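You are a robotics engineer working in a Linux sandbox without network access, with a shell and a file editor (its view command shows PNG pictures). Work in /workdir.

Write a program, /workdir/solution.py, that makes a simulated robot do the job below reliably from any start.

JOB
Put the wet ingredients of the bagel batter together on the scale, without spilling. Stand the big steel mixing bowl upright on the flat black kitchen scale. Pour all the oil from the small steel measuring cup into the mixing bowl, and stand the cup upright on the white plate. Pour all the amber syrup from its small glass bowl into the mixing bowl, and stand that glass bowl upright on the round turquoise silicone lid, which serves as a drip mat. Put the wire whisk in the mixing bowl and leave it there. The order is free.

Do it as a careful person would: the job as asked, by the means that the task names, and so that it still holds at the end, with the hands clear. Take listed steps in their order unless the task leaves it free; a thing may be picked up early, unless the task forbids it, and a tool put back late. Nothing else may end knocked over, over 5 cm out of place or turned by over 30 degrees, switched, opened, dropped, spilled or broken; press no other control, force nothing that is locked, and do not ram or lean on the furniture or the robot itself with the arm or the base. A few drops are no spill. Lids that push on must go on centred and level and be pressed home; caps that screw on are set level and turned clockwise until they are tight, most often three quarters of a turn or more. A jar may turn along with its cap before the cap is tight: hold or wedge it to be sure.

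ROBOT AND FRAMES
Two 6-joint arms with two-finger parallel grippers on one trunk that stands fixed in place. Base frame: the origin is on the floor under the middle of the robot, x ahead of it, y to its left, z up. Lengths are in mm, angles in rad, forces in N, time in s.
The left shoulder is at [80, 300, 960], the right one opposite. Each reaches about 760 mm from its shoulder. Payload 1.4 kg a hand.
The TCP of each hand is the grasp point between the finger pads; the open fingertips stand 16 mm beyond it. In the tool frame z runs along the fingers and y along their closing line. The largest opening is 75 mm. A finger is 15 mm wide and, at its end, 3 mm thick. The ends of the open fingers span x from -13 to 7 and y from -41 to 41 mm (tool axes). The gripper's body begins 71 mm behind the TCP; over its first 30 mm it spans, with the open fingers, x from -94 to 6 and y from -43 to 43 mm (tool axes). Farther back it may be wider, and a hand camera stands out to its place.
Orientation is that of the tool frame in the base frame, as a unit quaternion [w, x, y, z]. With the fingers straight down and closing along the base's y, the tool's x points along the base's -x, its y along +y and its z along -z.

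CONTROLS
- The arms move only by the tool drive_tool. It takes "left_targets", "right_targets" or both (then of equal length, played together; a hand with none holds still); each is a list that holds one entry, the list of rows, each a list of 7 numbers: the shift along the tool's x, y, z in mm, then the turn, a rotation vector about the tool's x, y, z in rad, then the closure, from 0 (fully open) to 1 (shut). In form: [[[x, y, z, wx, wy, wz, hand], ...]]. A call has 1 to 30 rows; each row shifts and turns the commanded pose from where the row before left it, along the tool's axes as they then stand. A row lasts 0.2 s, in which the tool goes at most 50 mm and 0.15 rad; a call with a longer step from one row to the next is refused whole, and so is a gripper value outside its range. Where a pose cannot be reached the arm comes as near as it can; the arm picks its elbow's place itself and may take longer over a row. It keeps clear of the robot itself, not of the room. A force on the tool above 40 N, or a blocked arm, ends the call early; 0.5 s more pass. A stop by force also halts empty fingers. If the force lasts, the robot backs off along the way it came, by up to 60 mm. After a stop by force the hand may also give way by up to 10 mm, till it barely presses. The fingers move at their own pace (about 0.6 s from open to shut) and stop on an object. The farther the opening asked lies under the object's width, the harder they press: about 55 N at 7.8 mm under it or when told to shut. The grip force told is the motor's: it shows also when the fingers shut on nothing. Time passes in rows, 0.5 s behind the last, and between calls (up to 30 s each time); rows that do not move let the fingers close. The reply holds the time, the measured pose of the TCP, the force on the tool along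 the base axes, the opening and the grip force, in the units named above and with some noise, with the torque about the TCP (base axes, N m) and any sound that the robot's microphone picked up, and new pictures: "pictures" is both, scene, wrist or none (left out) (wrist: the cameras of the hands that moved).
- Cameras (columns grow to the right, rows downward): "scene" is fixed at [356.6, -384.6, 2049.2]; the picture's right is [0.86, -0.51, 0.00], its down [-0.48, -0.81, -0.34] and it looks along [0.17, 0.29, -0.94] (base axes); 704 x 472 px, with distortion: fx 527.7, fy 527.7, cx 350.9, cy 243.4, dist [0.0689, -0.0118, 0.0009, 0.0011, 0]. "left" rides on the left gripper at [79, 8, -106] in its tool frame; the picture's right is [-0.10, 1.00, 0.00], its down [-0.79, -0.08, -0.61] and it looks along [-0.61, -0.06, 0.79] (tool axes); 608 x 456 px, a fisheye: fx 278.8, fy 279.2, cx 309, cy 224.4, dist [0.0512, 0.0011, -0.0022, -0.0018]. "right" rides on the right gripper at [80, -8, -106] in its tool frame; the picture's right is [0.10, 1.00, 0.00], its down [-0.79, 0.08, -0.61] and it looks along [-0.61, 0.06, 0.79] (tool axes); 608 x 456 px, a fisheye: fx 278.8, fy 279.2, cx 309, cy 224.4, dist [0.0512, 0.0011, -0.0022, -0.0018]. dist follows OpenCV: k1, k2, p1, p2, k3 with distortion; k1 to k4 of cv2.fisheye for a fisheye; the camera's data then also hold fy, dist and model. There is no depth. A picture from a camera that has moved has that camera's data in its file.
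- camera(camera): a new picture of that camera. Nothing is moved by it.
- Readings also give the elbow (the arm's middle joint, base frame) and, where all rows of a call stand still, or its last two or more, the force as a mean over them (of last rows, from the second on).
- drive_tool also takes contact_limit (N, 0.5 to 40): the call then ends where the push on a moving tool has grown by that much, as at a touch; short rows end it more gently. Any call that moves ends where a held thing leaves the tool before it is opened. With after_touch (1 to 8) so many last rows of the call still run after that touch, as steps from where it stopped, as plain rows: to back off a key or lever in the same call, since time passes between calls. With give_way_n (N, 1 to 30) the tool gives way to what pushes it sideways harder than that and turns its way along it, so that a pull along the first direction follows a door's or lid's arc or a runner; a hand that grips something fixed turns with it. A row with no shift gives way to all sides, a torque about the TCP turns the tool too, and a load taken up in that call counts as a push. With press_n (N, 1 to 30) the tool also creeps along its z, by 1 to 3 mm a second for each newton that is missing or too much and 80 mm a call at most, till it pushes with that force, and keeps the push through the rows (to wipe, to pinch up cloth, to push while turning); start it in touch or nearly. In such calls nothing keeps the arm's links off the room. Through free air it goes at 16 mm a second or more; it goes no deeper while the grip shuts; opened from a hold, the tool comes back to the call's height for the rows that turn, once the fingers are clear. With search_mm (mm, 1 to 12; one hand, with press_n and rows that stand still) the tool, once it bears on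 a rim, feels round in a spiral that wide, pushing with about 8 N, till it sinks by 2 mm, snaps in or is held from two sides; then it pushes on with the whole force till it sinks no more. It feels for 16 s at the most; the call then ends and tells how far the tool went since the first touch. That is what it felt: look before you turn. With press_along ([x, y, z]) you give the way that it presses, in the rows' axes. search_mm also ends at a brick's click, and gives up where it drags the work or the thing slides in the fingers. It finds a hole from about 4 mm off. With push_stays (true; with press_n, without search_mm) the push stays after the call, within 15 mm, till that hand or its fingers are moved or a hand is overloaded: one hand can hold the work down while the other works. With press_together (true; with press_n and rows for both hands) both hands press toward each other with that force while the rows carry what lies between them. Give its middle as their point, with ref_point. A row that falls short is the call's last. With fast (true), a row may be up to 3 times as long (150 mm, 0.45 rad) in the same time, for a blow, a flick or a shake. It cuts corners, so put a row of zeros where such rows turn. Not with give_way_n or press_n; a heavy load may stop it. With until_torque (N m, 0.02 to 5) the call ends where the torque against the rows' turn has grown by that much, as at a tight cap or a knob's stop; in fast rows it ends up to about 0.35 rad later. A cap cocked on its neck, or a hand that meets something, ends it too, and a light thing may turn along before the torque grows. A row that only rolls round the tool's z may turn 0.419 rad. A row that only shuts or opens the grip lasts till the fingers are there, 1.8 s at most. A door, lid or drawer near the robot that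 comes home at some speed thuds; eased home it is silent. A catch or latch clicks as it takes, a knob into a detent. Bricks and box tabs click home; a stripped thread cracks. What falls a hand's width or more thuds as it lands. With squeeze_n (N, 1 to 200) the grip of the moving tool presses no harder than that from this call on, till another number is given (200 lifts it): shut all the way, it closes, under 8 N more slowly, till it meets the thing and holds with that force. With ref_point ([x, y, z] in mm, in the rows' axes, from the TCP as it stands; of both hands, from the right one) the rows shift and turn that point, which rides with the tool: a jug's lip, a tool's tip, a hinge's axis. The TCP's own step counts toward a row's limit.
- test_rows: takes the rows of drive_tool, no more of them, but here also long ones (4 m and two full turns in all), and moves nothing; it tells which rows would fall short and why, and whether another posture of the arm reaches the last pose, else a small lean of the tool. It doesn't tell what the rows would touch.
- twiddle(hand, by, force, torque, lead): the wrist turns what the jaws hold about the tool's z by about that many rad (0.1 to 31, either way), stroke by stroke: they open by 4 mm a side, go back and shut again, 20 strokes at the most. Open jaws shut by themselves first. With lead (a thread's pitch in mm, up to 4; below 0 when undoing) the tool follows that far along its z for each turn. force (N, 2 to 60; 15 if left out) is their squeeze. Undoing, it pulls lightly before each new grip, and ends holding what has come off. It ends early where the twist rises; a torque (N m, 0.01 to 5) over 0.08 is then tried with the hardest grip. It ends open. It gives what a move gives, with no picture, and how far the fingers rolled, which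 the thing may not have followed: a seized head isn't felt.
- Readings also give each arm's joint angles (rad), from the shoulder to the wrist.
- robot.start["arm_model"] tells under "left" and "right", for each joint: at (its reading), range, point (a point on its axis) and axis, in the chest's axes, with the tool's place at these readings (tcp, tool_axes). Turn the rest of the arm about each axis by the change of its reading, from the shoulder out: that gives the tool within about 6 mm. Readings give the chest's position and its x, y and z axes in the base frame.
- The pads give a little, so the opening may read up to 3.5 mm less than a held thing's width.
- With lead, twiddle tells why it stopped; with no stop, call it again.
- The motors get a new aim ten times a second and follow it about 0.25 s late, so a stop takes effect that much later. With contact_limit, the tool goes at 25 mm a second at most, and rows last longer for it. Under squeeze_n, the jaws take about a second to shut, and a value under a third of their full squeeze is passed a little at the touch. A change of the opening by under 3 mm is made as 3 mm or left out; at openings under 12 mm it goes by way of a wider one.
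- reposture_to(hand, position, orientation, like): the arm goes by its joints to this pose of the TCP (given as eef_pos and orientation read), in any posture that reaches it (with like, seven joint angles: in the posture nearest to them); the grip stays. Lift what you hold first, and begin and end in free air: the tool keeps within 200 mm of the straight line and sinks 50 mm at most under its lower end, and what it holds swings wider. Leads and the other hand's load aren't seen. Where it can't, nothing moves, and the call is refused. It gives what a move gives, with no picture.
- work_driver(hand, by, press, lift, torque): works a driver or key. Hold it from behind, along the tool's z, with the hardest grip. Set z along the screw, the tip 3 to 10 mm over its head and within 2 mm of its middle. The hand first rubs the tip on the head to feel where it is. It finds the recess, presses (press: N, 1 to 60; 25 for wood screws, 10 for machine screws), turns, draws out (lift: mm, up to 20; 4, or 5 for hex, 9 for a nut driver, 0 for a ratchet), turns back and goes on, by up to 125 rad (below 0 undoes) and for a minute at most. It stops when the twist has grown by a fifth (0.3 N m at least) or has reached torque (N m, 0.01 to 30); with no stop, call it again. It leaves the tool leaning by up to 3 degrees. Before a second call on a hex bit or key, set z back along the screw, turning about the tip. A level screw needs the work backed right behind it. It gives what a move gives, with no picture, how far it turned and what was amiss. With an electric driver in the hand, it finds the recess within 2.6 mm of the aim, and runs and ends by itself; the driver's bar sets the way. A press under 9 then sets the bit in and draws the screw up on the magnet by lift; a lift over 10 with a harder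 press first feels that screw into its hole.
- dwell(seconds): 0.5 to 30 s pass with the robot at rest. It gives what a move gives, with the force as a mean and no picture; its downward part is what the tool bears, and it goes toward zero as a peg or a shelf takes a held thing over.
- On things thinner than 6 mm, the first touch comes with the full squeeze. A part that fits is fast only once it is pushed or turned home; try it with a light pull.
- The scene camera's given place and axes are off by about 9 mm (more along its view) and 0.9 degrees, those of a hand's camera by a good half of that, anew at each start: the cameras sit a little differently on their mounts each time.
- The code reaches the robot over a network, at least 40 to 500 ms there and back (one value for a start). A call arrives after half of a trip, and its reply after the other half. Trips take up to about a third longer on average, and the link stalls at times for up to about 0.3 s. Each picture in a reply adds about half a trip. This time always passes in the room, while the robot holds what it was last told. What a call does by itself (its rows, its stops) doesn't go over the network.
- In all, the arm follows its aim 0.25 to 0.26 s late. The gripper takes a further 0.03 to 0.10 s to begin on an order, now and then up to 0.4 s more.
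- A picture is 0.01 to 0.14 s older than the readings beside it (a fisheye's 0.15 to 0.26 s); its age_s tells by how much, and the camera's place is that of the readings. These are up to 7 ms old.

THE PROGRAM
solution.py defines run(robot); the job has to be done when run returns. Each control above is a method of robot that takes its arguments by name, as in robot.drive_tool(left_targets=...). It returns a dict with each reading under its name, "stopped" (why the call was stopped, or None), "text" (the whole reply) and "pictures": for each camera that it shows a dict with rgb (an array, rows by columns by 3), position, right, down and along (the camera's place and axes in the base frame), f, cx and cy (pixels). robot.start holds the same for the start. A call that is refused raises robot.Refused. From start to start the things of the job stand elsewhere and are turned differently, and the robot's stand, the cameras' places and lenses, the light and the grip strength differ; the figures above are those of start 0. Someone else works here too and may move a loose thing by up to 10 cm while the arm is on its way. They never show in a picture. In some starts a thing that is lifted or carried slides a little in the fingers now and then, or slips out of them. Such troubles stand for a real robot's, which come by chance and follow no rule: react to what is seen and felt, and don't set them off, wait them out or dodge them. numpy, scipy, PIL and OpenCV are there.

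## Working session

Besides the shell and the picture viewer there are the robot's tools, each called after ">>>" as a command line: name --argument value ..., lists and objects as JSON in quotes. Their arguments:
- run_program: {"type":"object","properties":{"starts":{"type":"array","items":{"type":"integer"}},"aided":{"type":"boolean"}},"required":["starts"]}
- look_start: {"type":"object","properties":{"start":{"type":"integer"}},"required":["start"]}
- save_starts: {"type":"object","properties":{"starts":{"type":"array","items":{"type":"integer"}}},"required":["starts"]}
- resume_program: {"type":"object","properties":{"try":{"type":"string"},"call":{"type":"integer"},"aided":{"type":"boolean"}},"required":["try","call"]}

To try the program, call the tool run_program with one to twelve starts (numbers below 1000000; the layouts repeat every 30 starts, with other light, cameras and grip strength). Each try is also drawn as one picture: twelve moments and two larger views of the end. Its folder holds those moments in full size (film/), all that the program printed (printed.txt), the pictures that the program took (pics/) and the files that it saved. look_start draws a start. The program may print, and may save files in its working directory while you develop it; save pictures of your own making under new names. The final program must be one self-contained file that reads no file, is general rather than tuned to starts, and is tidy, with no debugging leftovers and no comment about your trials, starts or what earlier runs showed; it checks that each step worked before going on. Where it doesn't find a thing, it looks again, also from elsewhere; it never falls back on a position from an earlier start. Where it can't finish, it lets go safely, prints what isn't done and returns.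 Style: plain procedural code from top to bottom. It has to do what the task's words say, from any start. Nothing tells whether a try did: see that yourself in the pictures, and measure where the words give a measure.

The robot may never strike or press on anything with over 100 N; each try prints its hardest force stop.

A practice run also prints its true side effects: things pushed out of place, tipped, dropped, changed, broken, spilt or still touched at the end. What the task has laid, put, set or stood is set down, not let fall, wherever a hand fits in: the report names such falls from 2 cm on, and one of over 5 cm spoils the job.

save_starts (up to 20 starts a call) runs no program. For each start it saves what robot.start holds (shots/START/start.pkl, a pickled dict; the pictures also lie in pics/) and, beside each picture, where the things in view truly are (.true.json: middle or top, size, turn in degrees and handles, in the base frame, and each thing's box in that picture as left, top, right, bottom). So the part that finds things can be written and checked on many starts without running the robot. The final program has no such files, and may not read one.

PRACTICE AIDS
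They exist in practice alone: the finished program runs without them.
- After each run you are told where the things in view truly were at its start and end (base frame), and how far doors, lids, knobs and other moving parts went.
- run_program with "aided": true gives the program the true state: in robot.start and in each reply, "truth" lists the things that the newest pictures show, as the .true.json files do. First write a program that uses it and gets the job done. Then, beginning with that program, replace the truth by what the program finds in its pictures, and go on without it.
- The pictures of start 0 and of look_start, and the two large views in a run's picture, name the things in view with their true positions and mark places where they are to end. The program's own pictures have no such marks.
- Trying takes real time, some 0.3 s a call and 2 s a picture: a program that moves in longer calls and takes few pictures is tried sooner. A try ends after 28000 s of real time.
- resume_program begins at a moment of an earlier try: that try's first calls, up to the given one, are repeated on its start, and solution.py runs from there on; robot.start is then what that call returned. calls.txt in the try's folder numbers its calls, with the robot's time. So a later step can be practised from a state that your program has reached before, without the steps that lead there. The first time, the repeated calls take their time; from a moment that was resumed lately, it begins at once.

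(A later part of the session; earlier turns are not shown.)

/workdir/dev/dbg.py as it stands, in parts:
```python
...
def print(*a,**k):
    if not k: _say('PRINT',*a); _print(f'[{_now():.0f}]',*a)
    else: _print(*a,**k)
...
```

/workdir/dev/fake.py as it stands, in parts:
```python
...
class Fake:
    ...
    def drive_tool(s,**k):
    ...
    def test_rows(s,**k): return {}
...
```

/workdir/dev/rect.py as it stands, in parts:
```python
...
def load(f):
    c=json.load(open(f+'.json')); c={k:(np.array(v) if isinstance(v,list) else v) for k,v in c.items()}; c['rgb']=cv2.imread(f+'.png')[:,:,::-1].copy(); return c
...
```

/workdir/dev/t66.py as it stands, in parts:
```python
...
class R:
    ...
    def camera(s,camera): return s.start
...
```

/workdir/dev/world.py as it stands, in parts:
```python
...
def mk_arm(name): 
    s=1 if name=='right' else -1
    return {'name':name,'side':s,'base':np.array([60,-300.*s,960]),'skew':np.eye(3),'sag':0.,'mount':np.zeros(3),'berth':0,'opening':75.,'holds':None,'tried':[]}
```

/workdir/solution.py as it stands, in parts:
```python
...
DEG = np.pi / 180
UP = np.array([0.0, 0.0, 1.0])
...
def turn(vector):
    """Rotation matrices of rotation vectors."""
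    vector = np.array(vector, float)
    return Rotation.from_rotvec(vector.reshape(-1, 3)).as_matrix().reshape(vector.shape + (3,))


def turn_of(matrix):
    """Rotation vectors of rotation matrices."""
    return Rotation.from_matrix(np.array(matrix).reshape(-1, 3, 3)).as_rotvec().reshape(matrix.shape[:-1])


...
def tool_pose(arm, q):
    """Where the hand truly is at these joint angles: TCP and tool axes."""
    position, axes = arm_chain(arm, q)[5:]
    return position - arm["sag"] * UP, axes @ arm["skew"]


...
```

View /workdir/dev/m2.png

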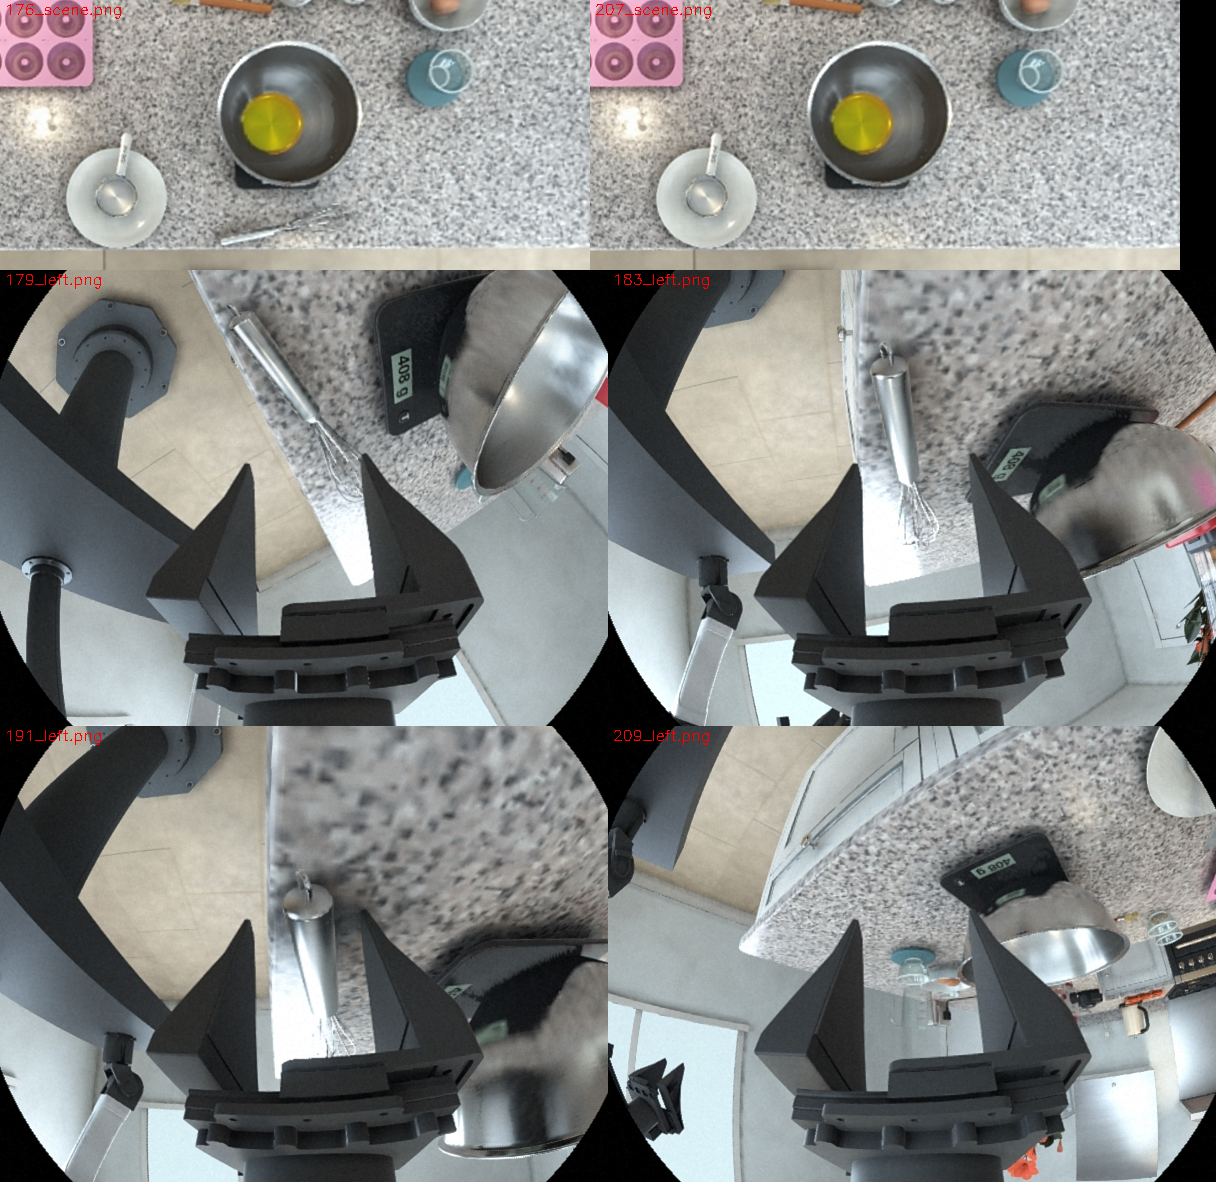

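View /workdir/dev/m0.png

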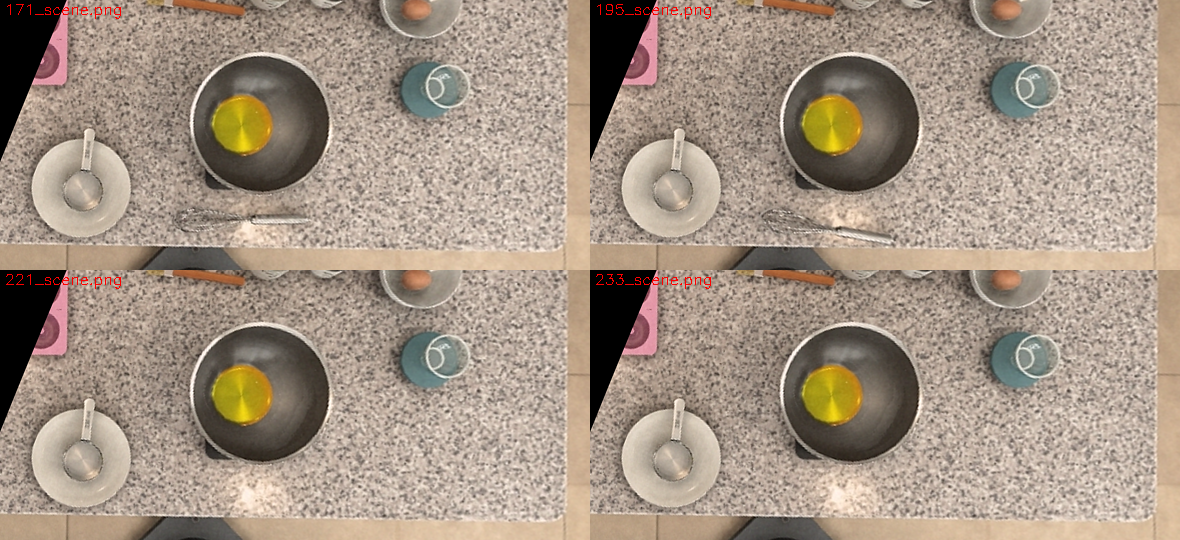

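View /workdir/dev/m1.png

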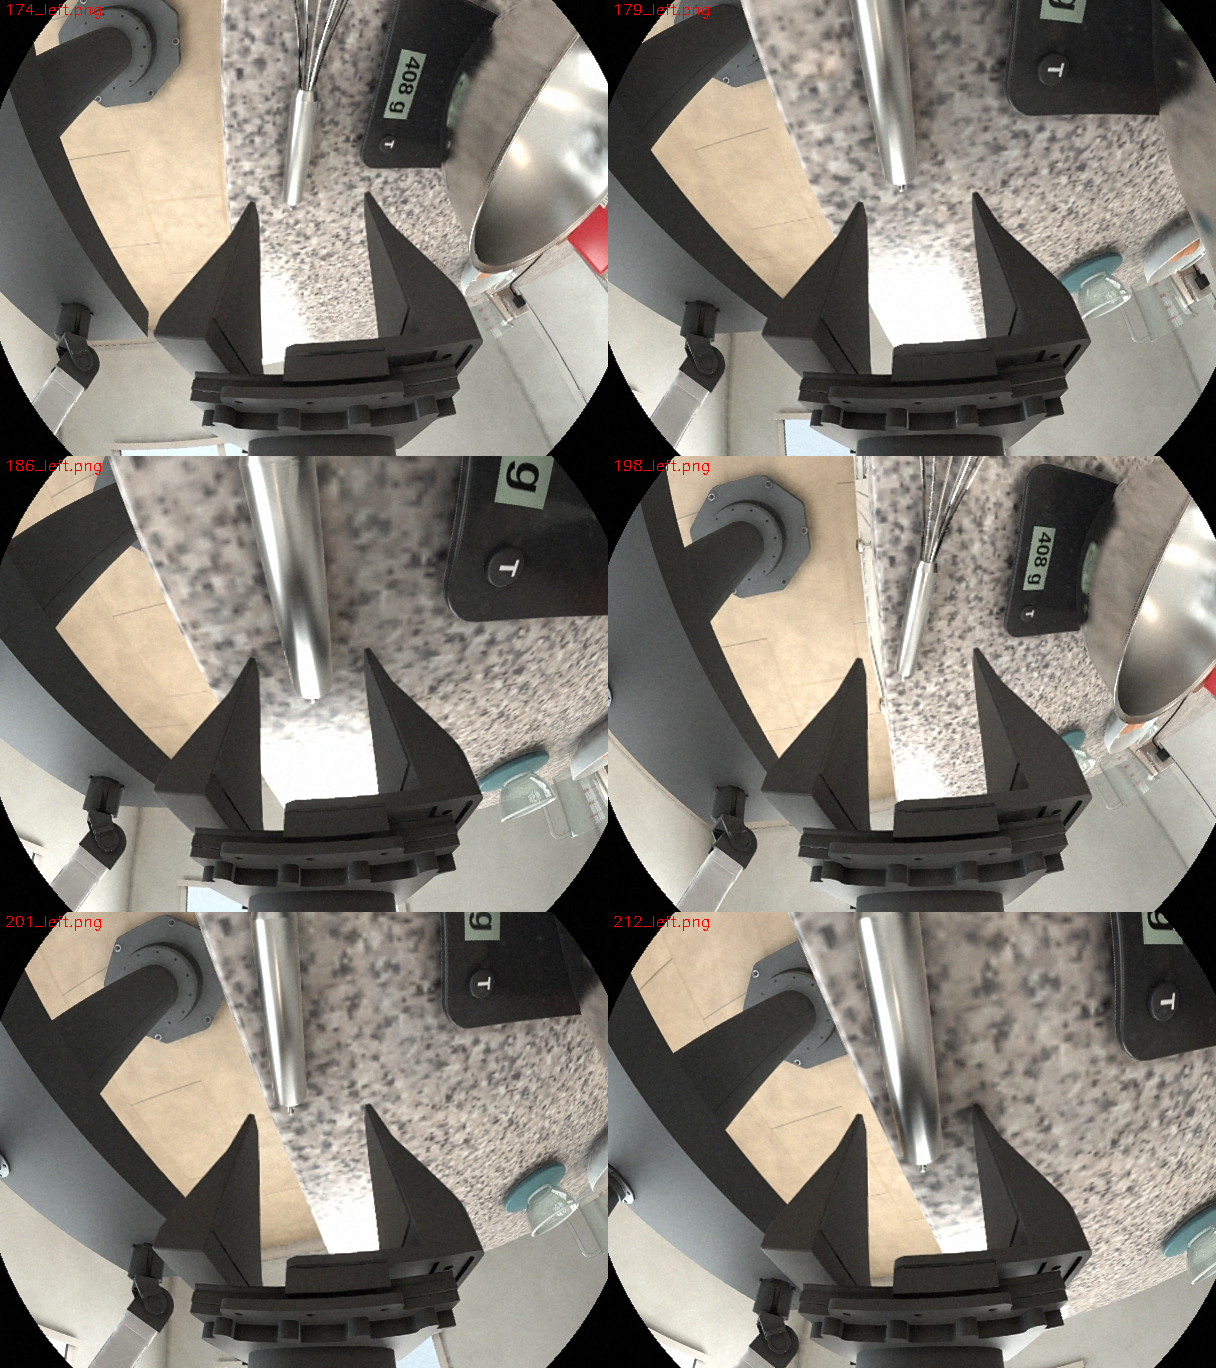

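```bash
cd /workdir && cat src/a_kin.py dev/world.py; sed -n 148,200p runs/053_start306/calls.txt | tr '\n' ';'; cat runs/053_start306/pics/186_left.json | head -c 900
```

```text
"""Stand the mixing bowl on the scale, pour syrup and oil into it and lay the whisk in it.

The scene camera finds the things, and a hand's camera corrects their places before each grip.
Every vessel is pinched by its wall. Lengths are in mm, angles in rad.
"""
import itertools

import cv2
import numpy as np
from scipy.spatial.transform import Rotation

DEG = np.pi / 180
UP = np.array([0.0, 0.0, 1.0])
FLAT = np.array([1.0, 1.0, 0.0])


class Setback(Exception):
    """A step did not work as planned."""


# ---------------------------------------------------------------- small mathematics
# Most functions take whole arrays of vectors, poses or joint angles at once.


def turn(vector):
    """Rotation matrices of rotation vectors."""
    vector = np.array(vector, float)
    return Rotation.from_rotvec(vector.reshape(-1, 3)).as_matrix().reshape(vector.shape + (3,))


def turn_of(matrix):
    """Rotation vectors of rotation matrices."""
    return Rotation.from_matrix(np.array(matrix).reshape(-1, 3, 3)).as_rotvec().reshape(matrix.shape[:-1])


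def about(axis, angle):
    return turn(np.multiply.outer(angle, np.eye(3)[axis]))


def apply(matrix, vector):
    return (matrix @ np.asarray(vector, float)[..., None])[..., 0]


def inverse(matrix):
    return np.swapaxes(matrix, -1, -2)


def norm(vector):
    return np.sqrt(np.einsum("...i,...i", vector, vector))


def unit(vector):
    return vector / (norm(vector)[..., None] + 1e-9)


def level(angle):
    """Horizontal unit vectors with these headings."""
    return np.stack([np.cos(angle), np.sin(angle), np.zeros_like(angle)], -1)


def heading_of(vector):
    return np.arctan2(vector[..., 1], vector[..., 0])


def tilt_of(axes):
    return np.arccos(np.clip(axes[..., 2, 2], -1, 1))


def short_of(value, wanted):
    return np.maximum(wanted - value, 0)


def grid(*values):
    """All combinations of the values, as one array for each."""
    return np.array(list(itertools.product(*values)), float).T


def search(cost, guess, spread, rounds=10, count=160):
    """The parameters of least cost and that cost, by breeding the best samples with ever less noise."""
    random = np.random.default_rng(0)
    best, spread = np.array(guess, float, ndmin=2), np.array(spread, float)
    for share in np.geomspace(1, 0.04, rounds):
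        one, two, three = best[random.integers(len(best), size=(3, count))]
        bred = one + random.random((count, 1))**2 * (two - three) + share * spread * random.standard_normal(one.shape)
        tried = np.vstack([best, bred])
        costs = cost(tried)
        best = tried[np.argsort(costs)[:count // 8]]
    return best[0], costs.min()


# ---------------------------------------------------------------- kinematics
# An arm is a dict. Its "skew" and "sag" tell how the hand truly lies against its readings.

BASES = {"left": np.array([60.0, 300, 960]), "right": np.array([60.0, -300, 960])}
UPPER_ARM, FOREARM, WRIST_LINK = 264.0, 252.25, 74.0
WRIST_TO_TCP = np.array([44.0, 0.0, 166.3])
LINK_TO_TOOL = np.array([[0.0, 0, 1], [0, 1, 0], [-1, 0, 0]])
ELBOW_ZERO = 1.811
JOINT_LOW = np.array([-2.583, -1.536, ELBOW_ZERO - np.pi / 2, -1.536, 0.035, -2.059])
JOINT_HIGH = np.array([3.019, 2.059, 3.054, 1.536, 3.107, 2.059])
JOINT_SPARE = np.array([0.01, 0.01, 0.22, 0.01, 0.01, 0.01])
LONGEST_SPAN = 511.0  # of shoulder to forearm's end; a straighter arm reads forces that are not there
SHOULDER = np.eye(6)[1]


def arm_chain(arm, q):
    """Shoulder, elbow, forearm's end, wrist, wrist link's axes, TCP and tool axes, as read."""
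    side, q = arm["side"], np.moveaxis(q, -1, 0)
    plane = about(2, side * q[0])
    shoulder = arm["base"] + 20 * plane[..., 0]
    elbow = shoulder + UPPER_ARM * (plane @ about(1, q[1] - np.pi / 2))[..., 0]
    end = elbow + FOREARM * (plane @ about(1, q[1] + q[2] - ELBOW_ZERO))[..., 0]
    link = plane @ about(1, q[1] + q[2] + q[3] - np.pi / 2)
    wrist = end + WRIST_LINK * link[..., 0]
    axes = link @ about(2, side * (np.pi / 2 - q[4])) @ about(0, side * q[5]) @ LINK_TO_TOOL
    return shoulder, elbow, end, wrist, link, wrist + axes @ WRIST_TO_TCP, axes


def tool_pose(arm, q):
    """Where the hand truly is at these joint angles: TCP and tool axes."""
    position, axes = arm_chain(arm, q)[5:]
    return position - arm["sag"] * UP, axes @ arm["skew"]


def solve_arm(arm, position, axes):
    """Joint angles for tool poses, and the slack left to the arm's limits (mm or degrees)."""
    side, axes = arm["side"], axes @ arm["skew"].T
    wrist = position + arm["sag"] * UP - axes @ WRIST_TO_TCP - arm["base"]
    heading = heading_of(wrist)
    m = about(2, -heading) @ axes @ LINK_TO_TOOL.T
    yaw = np.arcsin(np.clip(m[..., 1, 0], -1, 1))
    pitch = np.arctan2(-m[..., 2, 0], m[..., 0, 0])
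    roll = np.arctan2(-m[..., 1, 2], m[..., 1, 1])
    out = norm(wrist[..., :2]) - 20 - WRIST_LINK * np.cos(pitch)
    up = wrist[..., 2] + WRIST_LINK * np.sin(pitch)
    span = np.hypot(out, up)
    bend = np.arccos((np.clip(span, 100, LONGEST_SPAN)**2 - UPPER_ARM**2 - FOREARM**2) / (2 * UPPER_ARM * FOREARM))
    upper = np.arctan2(-up, out) - np.arctan2(FOREARM * np.sin(bend), UPPER_ARM + FOREARM * np.cos(bend))
    q = np.stack([side * heading, upper + np.pi / 2, bend + ELBOW_ZERO - np.pi / 2,
                  pitch - upper - bend + np.pi / 2 - ELBOW_ZERO, np.pi / 2 - side * yaw, side * roll], -1)
    to_limits = np.delete(np.minimum(q - JOINT_LOW, JOINT_HIGH - q), 2, -1).min(-1) / DEG
    return q, np.minimum.reduce([LONGEST_SPAN + 1 - span, span - 170, to_limits, 75 - np.abs(yaw) / DEG])


def raised(arm, q, height):
    """Joint angles with the hand higher by a turn of the shoulder alone, which is the truest move."""
    reach = norm((arm_chain(arm, q)[5] - arm["base"]) * FLAT) - 20
    return q - np.multiply.outer(height / np.maximum(reach, 200), SHOULDER)
import json,pickle
NAMES={'steel mixing bowl':'bowl','measuring cup':'cup','glass syrup bowl':'glass','silicone cup lid':'lid','side plate':'plate','kitchen scale pan':'scale','whisk':'whisk'}
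def true_things(T):
    out={}
    for t in T:
        n=NAMES.get(t['name'])
        if not n: continue
        if n=='scale': out[n]=(np.array([t['top'][0]-18,t['top'][1],910.]),np.eye(3)); continue
        c=np.array(t['centre'],float); yaw=t['yaw']*DEG; A=about(2,yaw if n in('cup','whisk') else 0.)
        if n=='whisk': c[2]=929.3; A=A@about(1,-WHISK_SLOPE)
        else: c[2]-=HEIGHT[n]/2
        if n=='cup': c-=43.5*level(yaw)
        out[n]=(c,A)
    return out
def start_things(s): return true_things(json.load(open(f'/workdir/shots/{s}/pics/000_scene.true.json'))['things'])
def mk_arm(name): 
    s=1 if name=='right' else -1
    return {'name':name,'side':s,'base':np.array([60,-300.*s,960]),'skew':np.eye(3),'sag':0.,'mount':np.zeros(3),'berth':0,'opening':75.,'holds':None,'tried':[]}
148 427.1 s drive_tool;149 427.9 s reposture_to;150 428.0 s camera;151 440.4 s drive_tool;152 446.2 s drive_tool;153 446.9 s drive_tool;154 450.9 s drive_tool;155 452.1 s drive_tool;156 453.1 s drive_tool;157 453.9 s drive_tool;158 455.9 s drive_tool;159 457.0 s drive_tool;160 458.0 s drive_tool;161 459.8 s drive_tool;162 461.6 s drive_tool;163 463.2 s drive_tool;164 464.0 s drive_tool;165 466.0 s drive_tool;166 469.3 s drive_tool;167 470.1 s reposture_to;168 472.1 s drive_tool;169 474.5 s drive_tool;170 480.1 s drive_tool;171 480.9 s reposture_to;172 480.9 s camera;173 493.3 s drive_tool;174 499.2 s drive_tool;175 500.0 s drive_tool;176 504.4 s drive_tool;177 505.4 s drive_tool;178 506.2 s drive_tool;179 508.5 s drive_tool;180 509.5 s drive_tool;181 510.5 s drive_tool;182 511.5 s drive_tool;183 512.5 s drive_tool;184 513.5 s drive_tool;185 515.3 s drive_tool;186 517.1 s drive_tool;187 518.7 s drive_tool;188 519.5 s drive_tool;189 521.8 s drive_tool;190 525.1 s drive_tool;191 525.9 s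 reposture_to;192 527.9 s drive_tool;193 530.3 s drive_tool;194 536.1 s drive_tool;195 536.9 s reposture_to;196 537.0 s camera;197 545.1 s drive_tool;198 545.9 s drive_tool;199 552.2 s drive_tool;200 553.0 s reposture_to;{"position": [438.2, 75.5, 1014.7], "right": [0.9932, -0.0665, 0.0956], "down": [-0.1164, -0.6004, 0.7911], "along": [0.0049, -0.7969, -0.6041], "f": 278.8, "cx": 309.0, "cy": 224.4, "fy": 279.2, "dist": [0.0512, 0.0011, -0.0022, -0.0018], "model": "fisheye", "age_s": 0.235}
```

```bash
cd /workdir && cat > dev/p1.py <<'EOF'


def run(robot):
    np.set_printoptions(precision=1,suppress=True,linewidth=200)
    r=robot.start
    side='left' if r['left_grip_width']<40 else 'right'
    arm=mk_arm(side)
    def tell(r,tag):
        q=np.delete(r[side+'_joint angles'],2); p,A=tool_pose(arm,q)
        print(tag,'t',r['time'],'tcp',p,'x',A[:,0]*100,'y',A[:,1]*100,'z',A[:,2]*100,'w',r[side+'_grip_width'],'gf',r[side+'_gripper_force'],'F',r[side+'_wrist_force'],r.get('stopped'))
        for t in r.get('truth') or []:
            if t['name']=='whisk': print('    ',{k:v for k,v in t.items() if k not in('name','box')})
        return p,A
    p,A=tell(r,'start')
    tell(robot.camera(camera='scene'),'scene'); robot.camera(camera=side)
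    for i in range(8):
        d=A.T@UP*(3 if i<5 else 6)
        r=robot.drive_tool(**{side+'_targets':[[[*d,0,0,0,1.0]]*4]},pictures='both')
        tell(r,f'lift{i}')
EOF
cat src/*.py dev/world.py dev/p1.py > solution.py
```

```text
(no output)
```

>>> resume_program --try "053_start306" --call 165 --aided true

```text
start 306: the program crashed; ended at 466 s after 1 calls; force stops 0; side effects: whisk is still touched; picture: runs/054_start306/film.png
truly, at the start (base frame, mm): steel mixing bowl middle [510.0, -170.0, 972.0], turned -90.0 degrees; kitchen scale pan top [628.0, 90.0, 928.0], turned -90.0 degrees; measuring cup middle [732.0, 310.0, 936.0], turned 0.0 degrees; side plate middle [500.0, 426.0, 920.0], turned -32.0 degrees; glass syrup bowl middle [712.0, -66.0, 935.0], turned 107.0 degrees; silicone cup lid middle [709.0, -277.0, 920.0], turned 90.0 degrees; whisk middle [440.0, 100.0, 937.0], turned 90.0 degrees; kitchen scale tare button middle [524.0, 35.0, 929.0], slid to -0.0 (shut 0.0, open 2.0); baking unit top drawer middle [609.0, 400.0, 723.0], slid to 0.0 (shut 0.0, open 380.0); kitchen scale middle [610.0, 90.0, 919.0], turned -90.0 degrees; bowl cupboard drawer middle [609.0, -225.0, 734.0], slid to 0.0 (shut 0.0, open 380.0)
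truly, at the end (base frame, mm): steel mixing bowl middle [632.0, 104.0, 990.0], turned -74.0 degrees; kitchen scale pan top [628.0, 90.0, 928.0], turned -90.0 degrees; measuring cup middle [538.0, 419.0, 942.0], turned -6.0 degrees; side plate middle [500.0, 426.0, 920.0], turned -32.0 degrees; glass syrup bowl middle [711.0, -278.0, 955.0], turned 104.0 degrees; silicone cup lid middle [709.0, -277.0, 920.0], turned 90.0 degrees; whisk middle [429.0, 101.0, 937.0], turned 88.0 degrees; kitchen scale tare button middle [524.0, 35.0, 929.0], slid to -0.0 (shut 0.0, open 2.0); kitchen scale middle [610.0, 90.0, 919.0], turned -90.0 degrees; bowl cupboard drawer middle [609.0, -225.0, 734.0], slid to 0.0 (shut 0.0, open 380.0)
truly, parts that move: kitchen scale tare button slides from 0 (shut) to 2 (open) mm: -0 at the start, -0 to -0 on the way, -0 at the end; baking unit top drawer slides from 0 (shut) to 380 (open) mm: 0 at the start, 0 to 0 on the way, 0 at the end; bowl cupboard drawer slides from 0 (shut) to 380 (open) mm: 0 at the start, 0 to 0 on the way, 0 at the end
start t 466.0 tcp [425.8 -27.4 930.4] x [ -2.   96.7 -25.4] y [100.    2.5   1.8] z [  2.4 -25.3 -96.7] w 20.0 gf 50.1 F [1.6, -2.0, 13.5] None
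     {'centre': [429.0, 101.0, 937.0], 'size': [289.0, 56.0, 53.0], 'yaw': 88.0, 'tilt': 6, 'foot_top_z': [907.0, 967.0], 'handles': [[427.0, 21.0, 924.0]]}
Traceback (most recent call last):
  File "solution.py", line 1452, in run
    tell(robot.camera(camera='scene'),'scene'); robot.camera(camera=side)
    ~~~~^^^^^^^^^^^^^^^^^^^^^^^^^^^^^^^^^^^^^^
  File "solution.py", line 1446, in tell
    q=np.delete(r[side+'_joint angles'],2); p,A=tool_pose(arm,q)
                ~^^^^^^^^^^^^^^^^^^^^^^
KeyError: 'left_joint angles'
```

```bash
cd /workdir && python3 - <<'EOF'
s=open('dev/p1.py').read()
s=s.replace("    tell(robot.camera(camera='scene'),'scene'); robot.camera(camera=side)\n","    robot.camera(camera='scene'); robot.camera(camera=side)\n")
open('dev/p1.py','w').write(s)
EOF
cat src/*.py dev/world.py dev/p1.py > solution.py
```

```text
(no output)
```

>>> resume_program --try "053_start306" --call 165 --aided true

```text
start 306: the program ran to its end; ended at 476 s after 10 calls; force stops 0; side effects: whisk is still touched; picture: runs/055_start306/film.png
truly, at the start (base frame, mm): steel mixing bowl middle [510.0, -170.0, 972.0], turned -90.0 degrees; kitchen scale pan top [628.0, 90.0, 928.0], turned -90.0 degrees; measuring cup middle [732.0, 310.0, 936.0], turned 0.0 degrees; side plate middle [500.0, 426.0, 920.0], turned -32.0 degrees; glass syrup bowl middle [712.0, -66.0, 935.0], turned 107.0 degrees; silicone cup lid middle [709.0, -277.0, 920.0], turned 90.0 degrees; whisk middle [440.0, 100.0, 937.0], turned 90.0 degrees; kitchen scale tare button middle [524.0, 35.0, 929.0], slid to -0.0 (shut 0.0, open 2.0); baking unit top drawer middle [609.0, 400.0, 723.0], slid to 0.0 (shut 0.0, open 380.0); kitchen scale middle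 [610.0, 90.0, 919.0], turned -90.0 degrees; bowl cupboard drawer middle [609.0, -225.0, 734.0], slid to 0.0 (shut 0.0, open 380.0)
truly, at the end (base frame, mm): steel mixing bowl middle [632.0, 104.0, 990.0], turned -74.0 degrees; kitchen scale pan top [628.0, 90.0, 928.0], turned -90.0 degrees; measuring cup middle [538.0, 419.0, 942.0], turned -6.0 degrees; side plate middle [500.0, 426.0, 920.0], turned -32.0 degrees; glass syrup bowl middle [711.0, -278.0, 955.0], turned 104.0 degrees; silicone cup lid middle [709.0, -277.0, 920.0], turned 90.0 degrees; whisk middle [459.0, 77.0, 947.0], turned 90.0 degrees; kitchen scale tare button middle [524.0, 35.0, 929.0], slid to -0.0 (shut 0.0, open 2.0); kitchen scale middle [610.0, 90.0, 919.0], turned -90.0 degrees; bowl cupboard drawer middle [609.0, -225.0, 734.0], slid to 0.0 (shut 0.0, open 380.0)
truly, parts that move: kitchen scale tare button slides from 0 (shut) to 2 (open) mm: -0 at the start, -0 to -0 on the way, -0 at the end; baking unit top drawer slides from 0 (shut) to 380 (open) mm: 0 at the start, 0 to 0 on the way, 0 at the end; bowl cupboard drawer slides from 0 (shut) to 380 (open) mm: 0 at the start, 0 to 0 on the way, 0 at the end
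], 'size': [289.0, 56.0, 53.0], 'yaw': 88.0, 'tilt': 6, 'foot_top_z': [907.0, 967.0], 'handles': [[427.0, 21.0, 924.0]]}
lift0 t 467.7 tcp [426.1 -27.8 931.1] x [ -2.2  96.9 -24.6] y [100.    2.5   0.9] z [  1.5 -24.6 -96.9] w 20.0 gf 49.8 F [-9.1, 7.1, 1.7] None
     {'centre': [429.0, 101.0, 938.0], 'size': [289.0, 56.0, 53.0], 'yaw': 88.0, 'tilt': 7, 'foot_top_z': [907.0, 969.0], 'handles': [[427.0, 21.0, 924.0]]}
lift1 t 469.1 tcp [439.9 -35.5 933.9] x [ -1.4  96.5 -26.2] y [99.8  3.   5.7] z [  6.3 -26.  -96.3] w 20.0 gf 49.9 F [-8.4, 7.1, -1.7] None
     {'centre': [441.0, 94.0, 937.0], 'size': [289.0, 56.0, 53.0], 'yaw': 89.0, 'tilt': 4, 'foot_top_z': [909.0, 966.0], 'handles': [[441.0, 13.0, 925.0]]}
lift2 t 470.6 tcp [468.3 -56.9 948.4] x [  1.6  93.8 -34.6] y [98.5  4.6 16.8] z [ 17.3 -34.4 -92.3] w 20.0 gf 50.1 F [-7.4, 7.0, -3.4] None
     {'centre': [460.0, 77.0, 938.0], 'size': [289.0, 56.0, 53.0], 'yaw': 90.0, 'tilt': 1, 'foot_top_z': [909.0, 966.0], 'handles': [[463.0, -3.0, 926.0]]}
lift3 t 471.7 tcp [468.6 -57.7 941. ] x [  1.6  94.  -34.1] y [98.6  4.1 15.9] z [ 16.4 -33.9 -92.7] w 20.0 gf 50.2 F [-9.4, 7.5, -6.5] None
     {'centre': [463.0, 74.0, 938.0], 'size': [289.0, 56.0, 53.0], 'yaw': 90.0, 'tilt': 2, 'foot_top_z': [909.0, 968.0], 'handles': [[466.0, -6.0, 927.0]]}
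lift4 t 473.0 tcp [468.  -58.6 942.1] x [  1.9  93.9 -34.2] y [98.6  3.9 16.1] z [ 16.4 -34.  -92.6] w 20.0 gf 49.9 F [-4.7, 3.1, -5.2] None
     {'centre': [463.0, 74.0, 938.0], 'size': [289.0, 56.0, 53.0], 'yaw': 90.0, 'tilt': 2, 'foot_top_z': [909.0, 967.0], 'handles': [[466.0, -6.0, 927.0]]}
lift5 t 474.1 tcp [466.9 -57.4 940.9] x [  1.6  94.2 -33.7] y [98.7  3.8 15.6] z [ 16.  -33.5 -92.9] w 20.0 gf 50.2 F [3.3, -2.9, -4.4] None
     {'centre': [462.0, 75.0, 938.0], 'size': [289.0, 56.0, 53.0], 'yaw': 90.0, 'tilt': 2, 'foot_top_z': [909.0, 967.0], 'handles': [[465.0, -6.0, 926.0]]}
lift6 t 475.2 tcp [461.3 -53.5 946.4] x [  1.3  94.3 -33.1] y [98.9  3.6 14.3] z [ 14.6 -32.9 -93.3] w 20.0 gf 49.7 F [2.3, -3.4, -3.6] None
     {'centre': [458.0, 77.0, 944.0], 'size': [289.0, 56.0, 53.0], 'yaw': 90.0, 'tilt': 1, 'foot_top_z': [917.0, 972.0], 'handles': [[460.0, -3.0, 932.0]]}
lift7 t 476.3 tcp [462.  -54.2 949.7] x [  1.6  94.1 -33.7] y [98.8  3.7 15. ] z [ 15.3 -33.6 -92.9] w 20.0 gf 49.3 F [-0.4, 0.0, -6.7] None
     {'centre': [459.0, 77.0, 947.0], 'size': [289.0, 56.0, 53.0], 'yaw': 90.0, 'tilt': 1, 'foot_top_z': [918.0, 975.0], 'handles': [[461.0, -3.0, 935.0]]}
```

```bash
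cd /workdir && python3 - <<'EOF'
s=open('dev/p1.py').read()
s=s.replace("        return p,A\n","        print('    q',q/DEG, [l[:400] for l in r['text'].split('\\n') if not l.startswith(('left_','right_','chest','time'))][:3]); return p,A\n")
s=s.replace("pictures='both'","pictures='none'").replace("; robot.camera(camera=side)","; print(robot.test_rows(**{side+'_targets':[[[*(A.T@UP*12),0,0,0,1.0]]*10]})['text'])")
s=s.replace("        for t in r.get('truth') or []:","        for t in []:")
open('dev/p1.py','w').write(s)
EOF
cat src/*.py dev/world.py dev/p1.py > solution.py
```

```text
(no output)
```

>>> resume_program --try "053_start306" --call 165 --aided true

```text
start 306: the program ran to its end; ended at 476 s after 10 calls; force stops 0; side effects: whisk is still touched; picture: runs/056_start306/film.png
truly, at the start (base frame, mm): steel mixing bowl middle [510.0, -170.0, 972.0], turned -90.0 degrees; kitchen scale pan top [628.0, 90.0, 928.0], turned -90.0 degrees; measuring cup middle [732.0, 310.0, 936.0], turned 0.0 degrees; side plate middle [500.0, 426.0, 920.0], turned -32.0 degrees; glass syrup bowl middle [712.0, -66.0, 935.0], turned 107.0 degrees; silicone cup lid middle [709.0, -277.0, 920.0], turned 90.0 degrees; whisk middle [440.0, 100.0, 937.0], turned 90.0 degrees; kitchen scale tare button middle [524.0, 35.0, 929.0], slid to -0.0 (shut 0.0, open 2.0); baking unit top drawer middle [609.0, 400.0, 723.0], slid to 0.0 (shut 0.0, open 380.0); kitchen scale middle [610.0, 90.0, 919.0], turned -90.0 degrees; bowl cupboard drawer middle [609.0, -225.0, 734.0], slid to 0.0 (shut 0.0, open 380.0)
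truly, at the end (base frame, mm): steel mixing bowl middle [632.0, 104.0, 990.0], turned -74.0 degrees; kitchen scale pan top [628.0, 90.0, 928.0], turned -90.0 degrees; measuring cup middle [538.0, 419.0, 942.0], turned -6.0 degrees; side plate middle [500.0, 426.0, 920.0], turned -32.0 degrees; glass syrup bowl middle [711.0, -278.0, 955.0], turned 104.0 degrees; silicone cup lid middle [709.0, -277.0, 920.0], turned 90.0 degrees; whisk middle [457.0, 79.0, 947.0], turned 89.0 degrees; kitchen scale tare button middle [524.0, 35.0, 929.0], slid to -0.0 (shut 0.0, open 2.0); kitchen scale middle [610.0, 90.0, 919.0], turned -90.0 degrees; bowl cupboard drawer middle [609.0, -225.0, 734.0], slid to 0.0 (shut 0.0, open 380.0)
truly, parts that move: kitchen scale tare button slides from 0 (shut) to 2 (open) mm: -0 at the start, -0 to -0 on the way, -0 at the end; baking unit top drawer slides from 0 (shut) to 380 (open) mm: 0 at the start, 0 to 0 on the way, 0 at the end; bowl cupboard drawer slides from 0 (shut) to 380 (open) mm: 0 at the start, 0 to 0 on the way, 0 at the end
, -0.524]"]
lift1 t 469.1 tcp [441.4 -36.7 934.7] x [ -1.3  96.4 -26.6] y [99.8  3.   6.2] z [  6.8 -26.5 -96.2] w 20.0 gf 50.0 F [1.0, -1.7, 1.5] None
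    q [ 42.1  57.2  29.2  80.3  81.3 -45.6] ["left joints allow a turn about the tool's z of: [1.222, -0.175]"]
lift2 t 470.5 tcp [467.1 -57.2 948.5] x [  1.7  93.8 -34.5] y [98.5  4.3 16.7] z [ 17.1 -34.3 -92.4] w 20.0 gf 49.8 F [-8.4, 7.4, -4.7] None
    q [ 42.1  60.1  21.6  77.2  82.  -45.6] ["left joints allow a turn about the tool's z of: [1.222, 0.0]"]
lift3 t 471.4 tcp [468.  -58.4 942.1] x [  1.7  94.  -34.2] y [98.6  4.  16.1] z [ 16.5 -34.  -92.6] w 20.0 gf 50.6 F [-9.2, 6.9, -6.1] None
    q [ 42.1  61.2  20.9  77.2  81.9 -45.7] ['left hand out of reach, approached as far as the arm can: row 2 (row 2: joint 4 at its end (1 is at the shoulder); short by 5.0 mm and 0.0 rad)', "left joints allow a turn about the tool's z of: [1.222, 0.0]"]
lift4 t 472.6 tcp [467.8 -58.3 942.3] x [  1.7  94.  -34.1] y [98.6  4.  16. ] z [ 16.4 -33.9 -92.6] w 20.0 gf 50.7 F [-0.7, -0.2, -4.1] None
    q [ 42.1  61.3  20.6  77.4  81.9 -45.7] ['left hand out of reach, approached as far as the arm can: row 3 (row 3: joint 4 at its end (1 is at the shoulder); short by 5.0 mm and 0.0 rad)', "left joints allow a turn about the tool's z of: [1.222, 0.0]"]
lift5 t 473.6 tcp [459.3 -52.  942. ] x [  1.4  94.7 -32.1] y [99.1  3.  13. ] z [ 13.3 -32.  -93.8] w 20.0 gf 50.3 F [4.3, -4.7, -3.0] None
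    q [ 42.1  60.   22.8  78.7  81.5 -46. ] ['left hand out of reach, approached as far as the arm can: row 2 (row 2: joint 4 at its end (1 is at the shoulder); short by 7.0 mm and 0.0 rad)', "left joints allow a turn about the tool's z of: [1.222, 0.0]"]
lift6 t 474.6 tcp [463.  -57.  957.7] x [  2.8  93.5 -35.3] y [98.6  3.3 16.6] z [ 16.7 -35.3 -92.1] w 20.0 gf 49.9 F [-3.0, 2.1, -6.3] None
    q [ 42.2  58.8  22.   77.8  81.4 -46. ] ['left hand out of reach, approached as far as the arm can: row 2 (row 2: joint 4 at its end (1 is at the shoulder); short by 7.0 mm and 0.0 rad)', "left joints allow a turn about the tool's z of: [1.222, 0.0]"]
lift7 t 475.6 tcp [458.3 -51.7 949.2] x [  1.6  94.4 -33. ] y [99.   3.  13.6] z [ 13.8 -32.9 -93.4] w 20.0 gf 49.8 F [4.7, -4.3, -2.7] None
    q [ 42.1  59.1  23.   78.9  81.3 -46. ] ['left hand out of reach, approached as far as the arm can: row 2 (row 2: joint 4 at its end (1 is at the shoulder); short by 7.0 mm and 0.0 rad)', "left joints allow a turn about the tool's z of: [1.222, 0.0]"]
```

```bash
cd /workdir && cat runs/056_start306/printed.txt | cut -c1-900
```

```text
start t 466.0 tcp [425.8 -27.4 930.4] x [ -2.   96.7 -25.4] y [100.    2.5   1.8] z [  2.4 -25.3 -96.7] w 20.0 gf 50.1 F [1.6, -2.0, 13.5] None
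    q [ 42.1  52.   39.7  77.3  80.1 -45.6] ["left joints allow a turn about the tool's z of: [1.222, -2.967]"]
left hand would fall short: row 4, 5, 6, 7, 8, 9, 10 (row 4: joint 4 at its end (1 is at the shoulder); short by 11.0 mm and 0.0 rad; no clear posture reaches the last pose from here; it does with the tool turned by [0.0, -0.262, 0.052] rad about the base axes)
lift0 t 467.6 tcp [425.8 -27.4 931.1] x [ -2.3  96.9 -24.5] y [100.    2.5   0.8] z [  1.4 -24.4 -97. ] w 20.0 gf 49.7 F [-8.5, 6.5, 3.9] None
    q [ 42.1  53.9  36.   79.9  80.1 -45.6] ["left joints allow a turn about the tool's z of: [1.222, -0.524]"]
lift1 t 469.1 tcp [441.4 -36.7 934.7] x [ -1.3  96.4 -26.6] y [99.8  3.   6.2] z [  6.8 -26.5 -96.2] w 20.0 gf 50.0 F [1.0, -1.7, 1.5] None
    q [ 42.1  57.2  29.2  80.3  81.3 -45.6] ["left joints allow a turn about the tool's z of: [1.222, -0.175]"]
lift2 t 470.5 tcp [467.1 -57.2 948.5] x [  1.7  93.8 -34.5] y [98.5  4.3 16.7] z [ 17.1 -34.3 -92.4] w 20.0 gf 49.8 F [-8.4, 7.4, -4.7] None
    q [ 42.1  60.1  21.6  77.2  82.  -45.6] ["left joints allow a turn about the tool's z of: [1.222, 0.0]"]
lift3 t 471.4 tcp [468.  -58.4 942.1] x [  1.7  94.  -34.2] y [98.6  4.  16.1] z [ 16.5 -34.  -92.6] w 20.0 gf 50.6 F [-9.2, 6.9, -6.1] None
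    q [ 42.1  61.2  20.9  77.2  81.9 -45.7] ['left hand out of reach, approached as far as the arm can: row 2 (row 2: joint 4 at its end (1 is at the shoulder); short by 5.0 mm and 0.0 rad)', "left joints allow a turn about the tool's z of: [1.222, 0.0]"]
lift4 t 472.6 tcp [467.8 -58.3 942.3] x [  1.7  94.  -34.1] y [98.6  4.  16. ] z [ 16.4 -33.9 -92.6] w 20.0 gf 50.7 F [-0.7, -0.2, -4.1] None
    q [ 42.1  61.3  20.6  77.4  81.9 -45.7] ['left hand out of reach, approached as far as the arm can: row 3 (row 3: joint 4 at its end (1 is at the shoulder); short by 5.0 mm and 0.0 rad)', "left joints allow a turn about the tool's z of: [1.222, 0.0]"]
lift5 t 473.6 tcp [459.3 -52.  942. ] x [  1.4  94.7 -32.1] y [99.1  3.  13. ] z [ 13.3 -32.  -93.8] w 20.0 gf 50.3 F [4.3, -4.7, -3.0] None
    q [ 42.1  60.   22.8  78.7  81.5 -46. ] ['left hand out of reach, approached as far as the arm can: row 2 (row 2: joint 4 at its end (1 is at the shoulder); short by 7.0 mm and 0.0 rad)', "left joints allow a turn about the tool's z of: [1.222, 0.0]"]
lift6 t 474.6 tcp [463.  -57.  957.7] x [  2.8  93.5 -35.3] y [98.6  3.3 16.6] z [ 16.7 -35.3 -92.1] w 20.0 gf 49.9 F [-3.0, 2.1, -6.3] None
    q [ 42.2  58.8  22.   77.8  81.4 -46. ] ['left hand out of reach, approached as far as the arm can: row 2 (row 2: joint 4 at its end (1 is at the shoulder); short by 7.0 mm and 0.0 rad)', "left joints allow a turn about the tool's z of: [1.222, 0.0]"]
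lift7 t 475.6 tcp [458.3 -51.7 949.2] x [  1.6  94.4 -33. ] y [99.   3.  13.6] z [ 13.8 -32.9 -93.4] w 20.0 gf 49.8 F [4.7, -4.3, -2.7] None
    q [ 42.1  59.1  23.   78.9  81.3 -46. ] ['left hand out of reach, approached as far as the arm can: row 2 (row 2: joint 4 at its end (1 is at the shoulder); short by 7.0 mm and 0.0 rad)', "left joints allow a turn about the tool's z of: [1.222, 0.0]"]
```

```bash
cd /workdir && cat > dev/p2.py <<'EOF'


def run(robot):
    np.set_printoptions(precision=1,suppress=True,linewidth=200)
    r=robot.start
    side='left' if r['left_grip_width']<r['right_grip_width'] else 'right'
    arm=mk_arm(side)
    def tell(r,tag):
        q=np.delete(r[side+'_joint angles'],2); p,A=tool_pose(arm,q)
        print(tag,'t',r['time'],'q',q/DEG,'tcp',p,'x',A[:,0]*100,'y',A[:,1]*100,'z',A[:,2]*100,'w',r[side+'_grip_width'],'gf',r[side+'_gripper_force'],'F',r[side+'_wrist_force'],r.get('stopped'))
    tell(r,'start')
    for cam in ('scene',side):
        for t in robot.camera(camera=cam).get('truth') or []:
            if t['name']=='whisk': print('    ',{k:v for k,v in t.items() if k not in('name','box')})
EOF
cat src/*.py dev/world.py dev/p2.py > solution.py
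```

```text
(no output)
```

>>> resume_program --try "053_start305" --call 168 --aided true

```text
start 305: the program ran to its end; ended at 507 s after 2 calls; force stops 0; side effects: none; picture: runs/057_start305/film.png
truly, at the start (base frame, mm): steel mixing bowl middle [486.0, -289.0, 972.0], turned 10.0 degrees; kitchen scale pan top [628.0, 40.0, 928.0], turned -90.0 degrees; measuring cup middle [732.0, 260.0, 936.0], turned 0.0 degrees; side plate middle [485.0, 362.0, 920.0], turned 150.0 degrees; glass syrup bowl middle [802.0, -104.0, 935.0], turned -173.0 degrees; silicone cup lid middle [722.0, -278.0, 920.0], turned 98.0 degrees; whisk middle [425.0, 27.0, 937.0], turned -79.0 degrees; kitchen scale tare button middle [524.0, -15.0, 929.0], slid to -0.0 (shut 0.0, open 2.0); kitchen scale middle [610.0, 40.0, 919.0], turned -90.0 degrees; baking unit top drawer middle [609.0, 350.0, 723.0], slid to 0.0 (shut 0.0, open 380.0)
truly, at the end (base frame, mm): steel mixing bowl middle [632.0, 53.0, 990.0], turned 124.0 degrees; kitchen scale pan top [628.0, 40.0, 928.0], turned -90.0 degrees; measuring cup middle [528.0, 354.0, 942.0], turned -11.0 degrees; side plate middle [485.0, 362.0, 920.0], turned 150.0 degrees; glass syrup bowl middle [724.0, -279.0, 955.0], turned -177.0 degrees; silicone cup lid middle [722.0, -278.0, 920.0], turned 98.0 degrees; whisk middle [425.0, 27.0, 937.0], turned -79.0 degrees; kitchen scale middle [610.0, 40.0, 919.0], turned -90.0 degrees
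truly, parts that move: kitchen scale tare button slides from 0 (shut) to 2 (open) mm: -0 at the start, -0 to -0 on the way, -0 at the end; baking unit top drawer slides from 0 (shut) to 380 (open) mm: 0 at the start, 0 to 0 on the way, 0 at the end; bowl cupboard drawer slides from 0 (shut) to 380 (open) mm: 0 at the start, 0 to 0 on the way, 0 at the end
start t 506.6 q [-42.8 -25.9  83.2  62.7  90.1   0.1] tcp [ 254.  -480.  1222.2] x [-36.5  34.1 -86.6] y [68.2 73.2  0.1] z [ 63.4 -59.  -50. ] w 47.7 gf 0.0 F [-0.4, -0.4, 0.1] None
     {'centre': [425.0, 27.0, 937.0], 'size': [289.0, 56.0, 53.0], 'yaw': -79.0, 'tilt': 0, 'foot_top_z': [910.0, 963.0], 'handles': [[407.0, 105.0, 924.0]]}
     {'centre': [425.0, 27.0, 937.0], 'size': [289.0, 56.0, 53.0], 'yaw': -79.0, 'tilt': 0, 'foot_top_z': [910.0, 963.0], 'handles': [[407.0, 105.0, 924.0]]}
```

>>> resume_program --try "053_start307" --call 166 --aided true

```text
start 307: the program ran to its end; ended at 473 s after 2 calls; force stops 0; side effects: whisk is still touched; picture: runs/058_start307/film.png
truly, at the start (base frame, mm): steel mixing bowl middle [510.0, -320.0, 972.0], turned -90.0 degrees; kitchen scale pan top [628.0, -60.0, 928.0], turned -90.0 degrees; measuring cup middle [732.0, 160.0, 936.0], turned 0.0 degrees; side plate middle [491.0, 325.0, 920.0], turned -32.0 degrees; glass syrup bowl middle [801.0, -219.0, 935.0], turned -14.0 degrees; silicone cup lid middle [720.0, -350.0, 920.0], turned -90.0 degrees; whisk middle [412.0, -18.0, 937.0], turned 93.0 degrees; baking unit top drawer middle [609.0, 250.0, 723.0], slid to 0.0 (shut 0.0, open 380.0)
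truly, at the end (base frame, mm): steel mixing bowl middle [634.0, -64.0, 990.0], turned -94.0 degrees; kitchen scale pan top [628.0, -60.0, 928.0], turned -90.0 degrees; measuring cup middle [542.0, 336.0, 942.0], turned 15.0 degrees; side plate middle [491.0, 325.0, 920.0], turned -32.0 degrees; glass syrup bowl middle [724.0, -354.0, 955.0], turned -1.0 degrees; silicone cup lid middle [721.0, -350.0, 920.0], turned -90.0 degrees; whisk middle [614.0, -188.0, 1202.0], turned -35.0 degrees; kitchen scale tare button middle [524.0, -115.0, 929.0], slid to -0.0 (shut 0.0, open 2.0); kitchen scale middle [610.0, -60.0, 919.0], turned -90.0 degrees; lid middle [910.0, -100.0, 1029.0], turned -90.0 degrees
truly, parts that move: baking unit top drawer slides from 0 (shut) to 380 (open) mm: 0 at the start, 0 to 0 on the way, 0 at the end; kitchen scale tare button slides from 0 (shut) to 2 (open) mm: -0 at the start, -0 to -0 on the way, -0 at the end; bowl cupboard drawer slides from 0 (shut) to 380 (open) mm: 0 at the start, 0 to 0 on the way, 0 at the end
start t 472.4 q [  28.6   23.9   41.8   70.4   96.9 -107. ] tcp [ 526.  -116.3 1197. ] x [ 57.  -77.   28.6] y [-48.8 -59.7 -63.7] z [ 66.1  22.4 -71.6] w 19.8 gf 58.7 F [-2.3, -1.2, -4.3] None
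     {'centre': [614.0, -188.0, 1202.0], 'size': [289.0, 56.0, 53.0], 'yaw': -35.0, 'tilt': 107, 'foot_top_z': [1161.0, 1243.0], 'handles': [[556.0, -132.0, 1200.0]]}
     {'centre': [614.0, -188.0, 1202.0], 'size': [289.0, 56.0, 53.0], 'yaw': -35.0, 'tilt': 107, 'foot_top_z': [1161.0, 1243.0], 'handles': [[556.0, -132.0, 1200.0]]}
```

```bash
cd /workdir && cat > dev/p2.py <<'EOF'


def run(robot):
    np.set_printoptions(precision=1,suppress=True,linewidth=200)
    r=robot.start
    side='left' if r['left_eef_pos'][2]<r['right_eef_pos'][2] else 'right'
    arm=mk_arm(side)
    def tell(r,tag):
        q=np.delete(r[side+'_joint angles'],2); p,A=tool_pose(arm,q)
        print(tag,'t',r['time'],'q',q/DEG,'tcp',p,'x',A[:,0]*100,'y',A[:,1]*100,'z',A[:,2]*100,'w',r[side+'_grip_width'],'gf',r[side+'_gripper_force'],'F',r[side+'_wrist_force'],r.get('stopped'))
    tell(r,'start')
    for cam in ('scene',side):
        for t in robot.camera(camera=cam).get('truth') or []:
            if t['name']=='whisk': print('    ',{k:v for k,v in t.items() if k not in('name','box')})
EOF
cat src/*.py dev/world.py dev/p2.py > solution.py; python3 - <<'EOF'
exec(open('/workdir/dev/lib.py').read())
import json
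for s,f in ((307,'176_right'),(307,'183_right'),(307,'191_right'),(307,'200_right'),(305,'183_left'),(305,'191_left'),(306,'186_left'),(306,'212_left')):
    j=json.load(open(f'/workdir/runs/053_start{s}/pics/{f}.json')); C=np.array([j['right'],j['down'],j['along']]).T
    g=1 if 'right' in f else -1
    M=turn(turn_of(np.array([[0.10*g,1,0],[-0.79,0.08*g,-0.61],[-0.61,0.06*g,0.79]]).T))
    A=C@M.T; p=np.array(j['position'])-A@[80,-8*g,-106]
    print(s,f,'tcp',p,'x',A[:,0]*100,'y',A[:,1]*100,'z',A[:,2]*100)
EOF
```

```text
307 176_right tcp [ 408.6 -125.9  980.2] x [-5.1 99.7  6.4] y [98.6  4.  15.9] z [ 15.6   7.1 -98.5]
307 183_right tcp [ 415.2 -118.9  924.6] x [-4.5 99.9  1.6] y [99.9  4.5 -0.9] z [  -1.     1.5 -100. ]
307 191_right tcp [ 524.8 -115.2 1197.9] x [ 56.9 -77.2  28.3] y [-48.9 -59.4 -63.9] z [ 66.1  22.5 -71.6]
307 200_right tcp [ 601.8  -97.8 1211.1] x [-9.4 96.7 23.7] y [ 54.8 -14.8  82.3] z [ 83.1  20.7 -51.6]
305 183_left tcp [401.7 142.9 980.3] x [-11.4  90.3 -41.3] y [97.2 18.7 14.1] z [ 20.5 -38.6 -90. ]
305 191_left tcp [401.1 136.6 922.2] x [-13.2  93.8 -32.2] y [99.  13.8 -0.3] z [  4.2 -31.9 -94.7]
306 186_left tcp [438.9 -29.8 933.4] x [ -1.   96.4 -26.5] y [99.7  2.9  6.9] z [  7.4 -26.4 -96.2]
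306 212_left tcp [397.2 -16.  927.8] x [15.5 98.4 -8.7] y [ 98.7 -15.2   4.9] z [  3.5  -9.4 -99.5]
```

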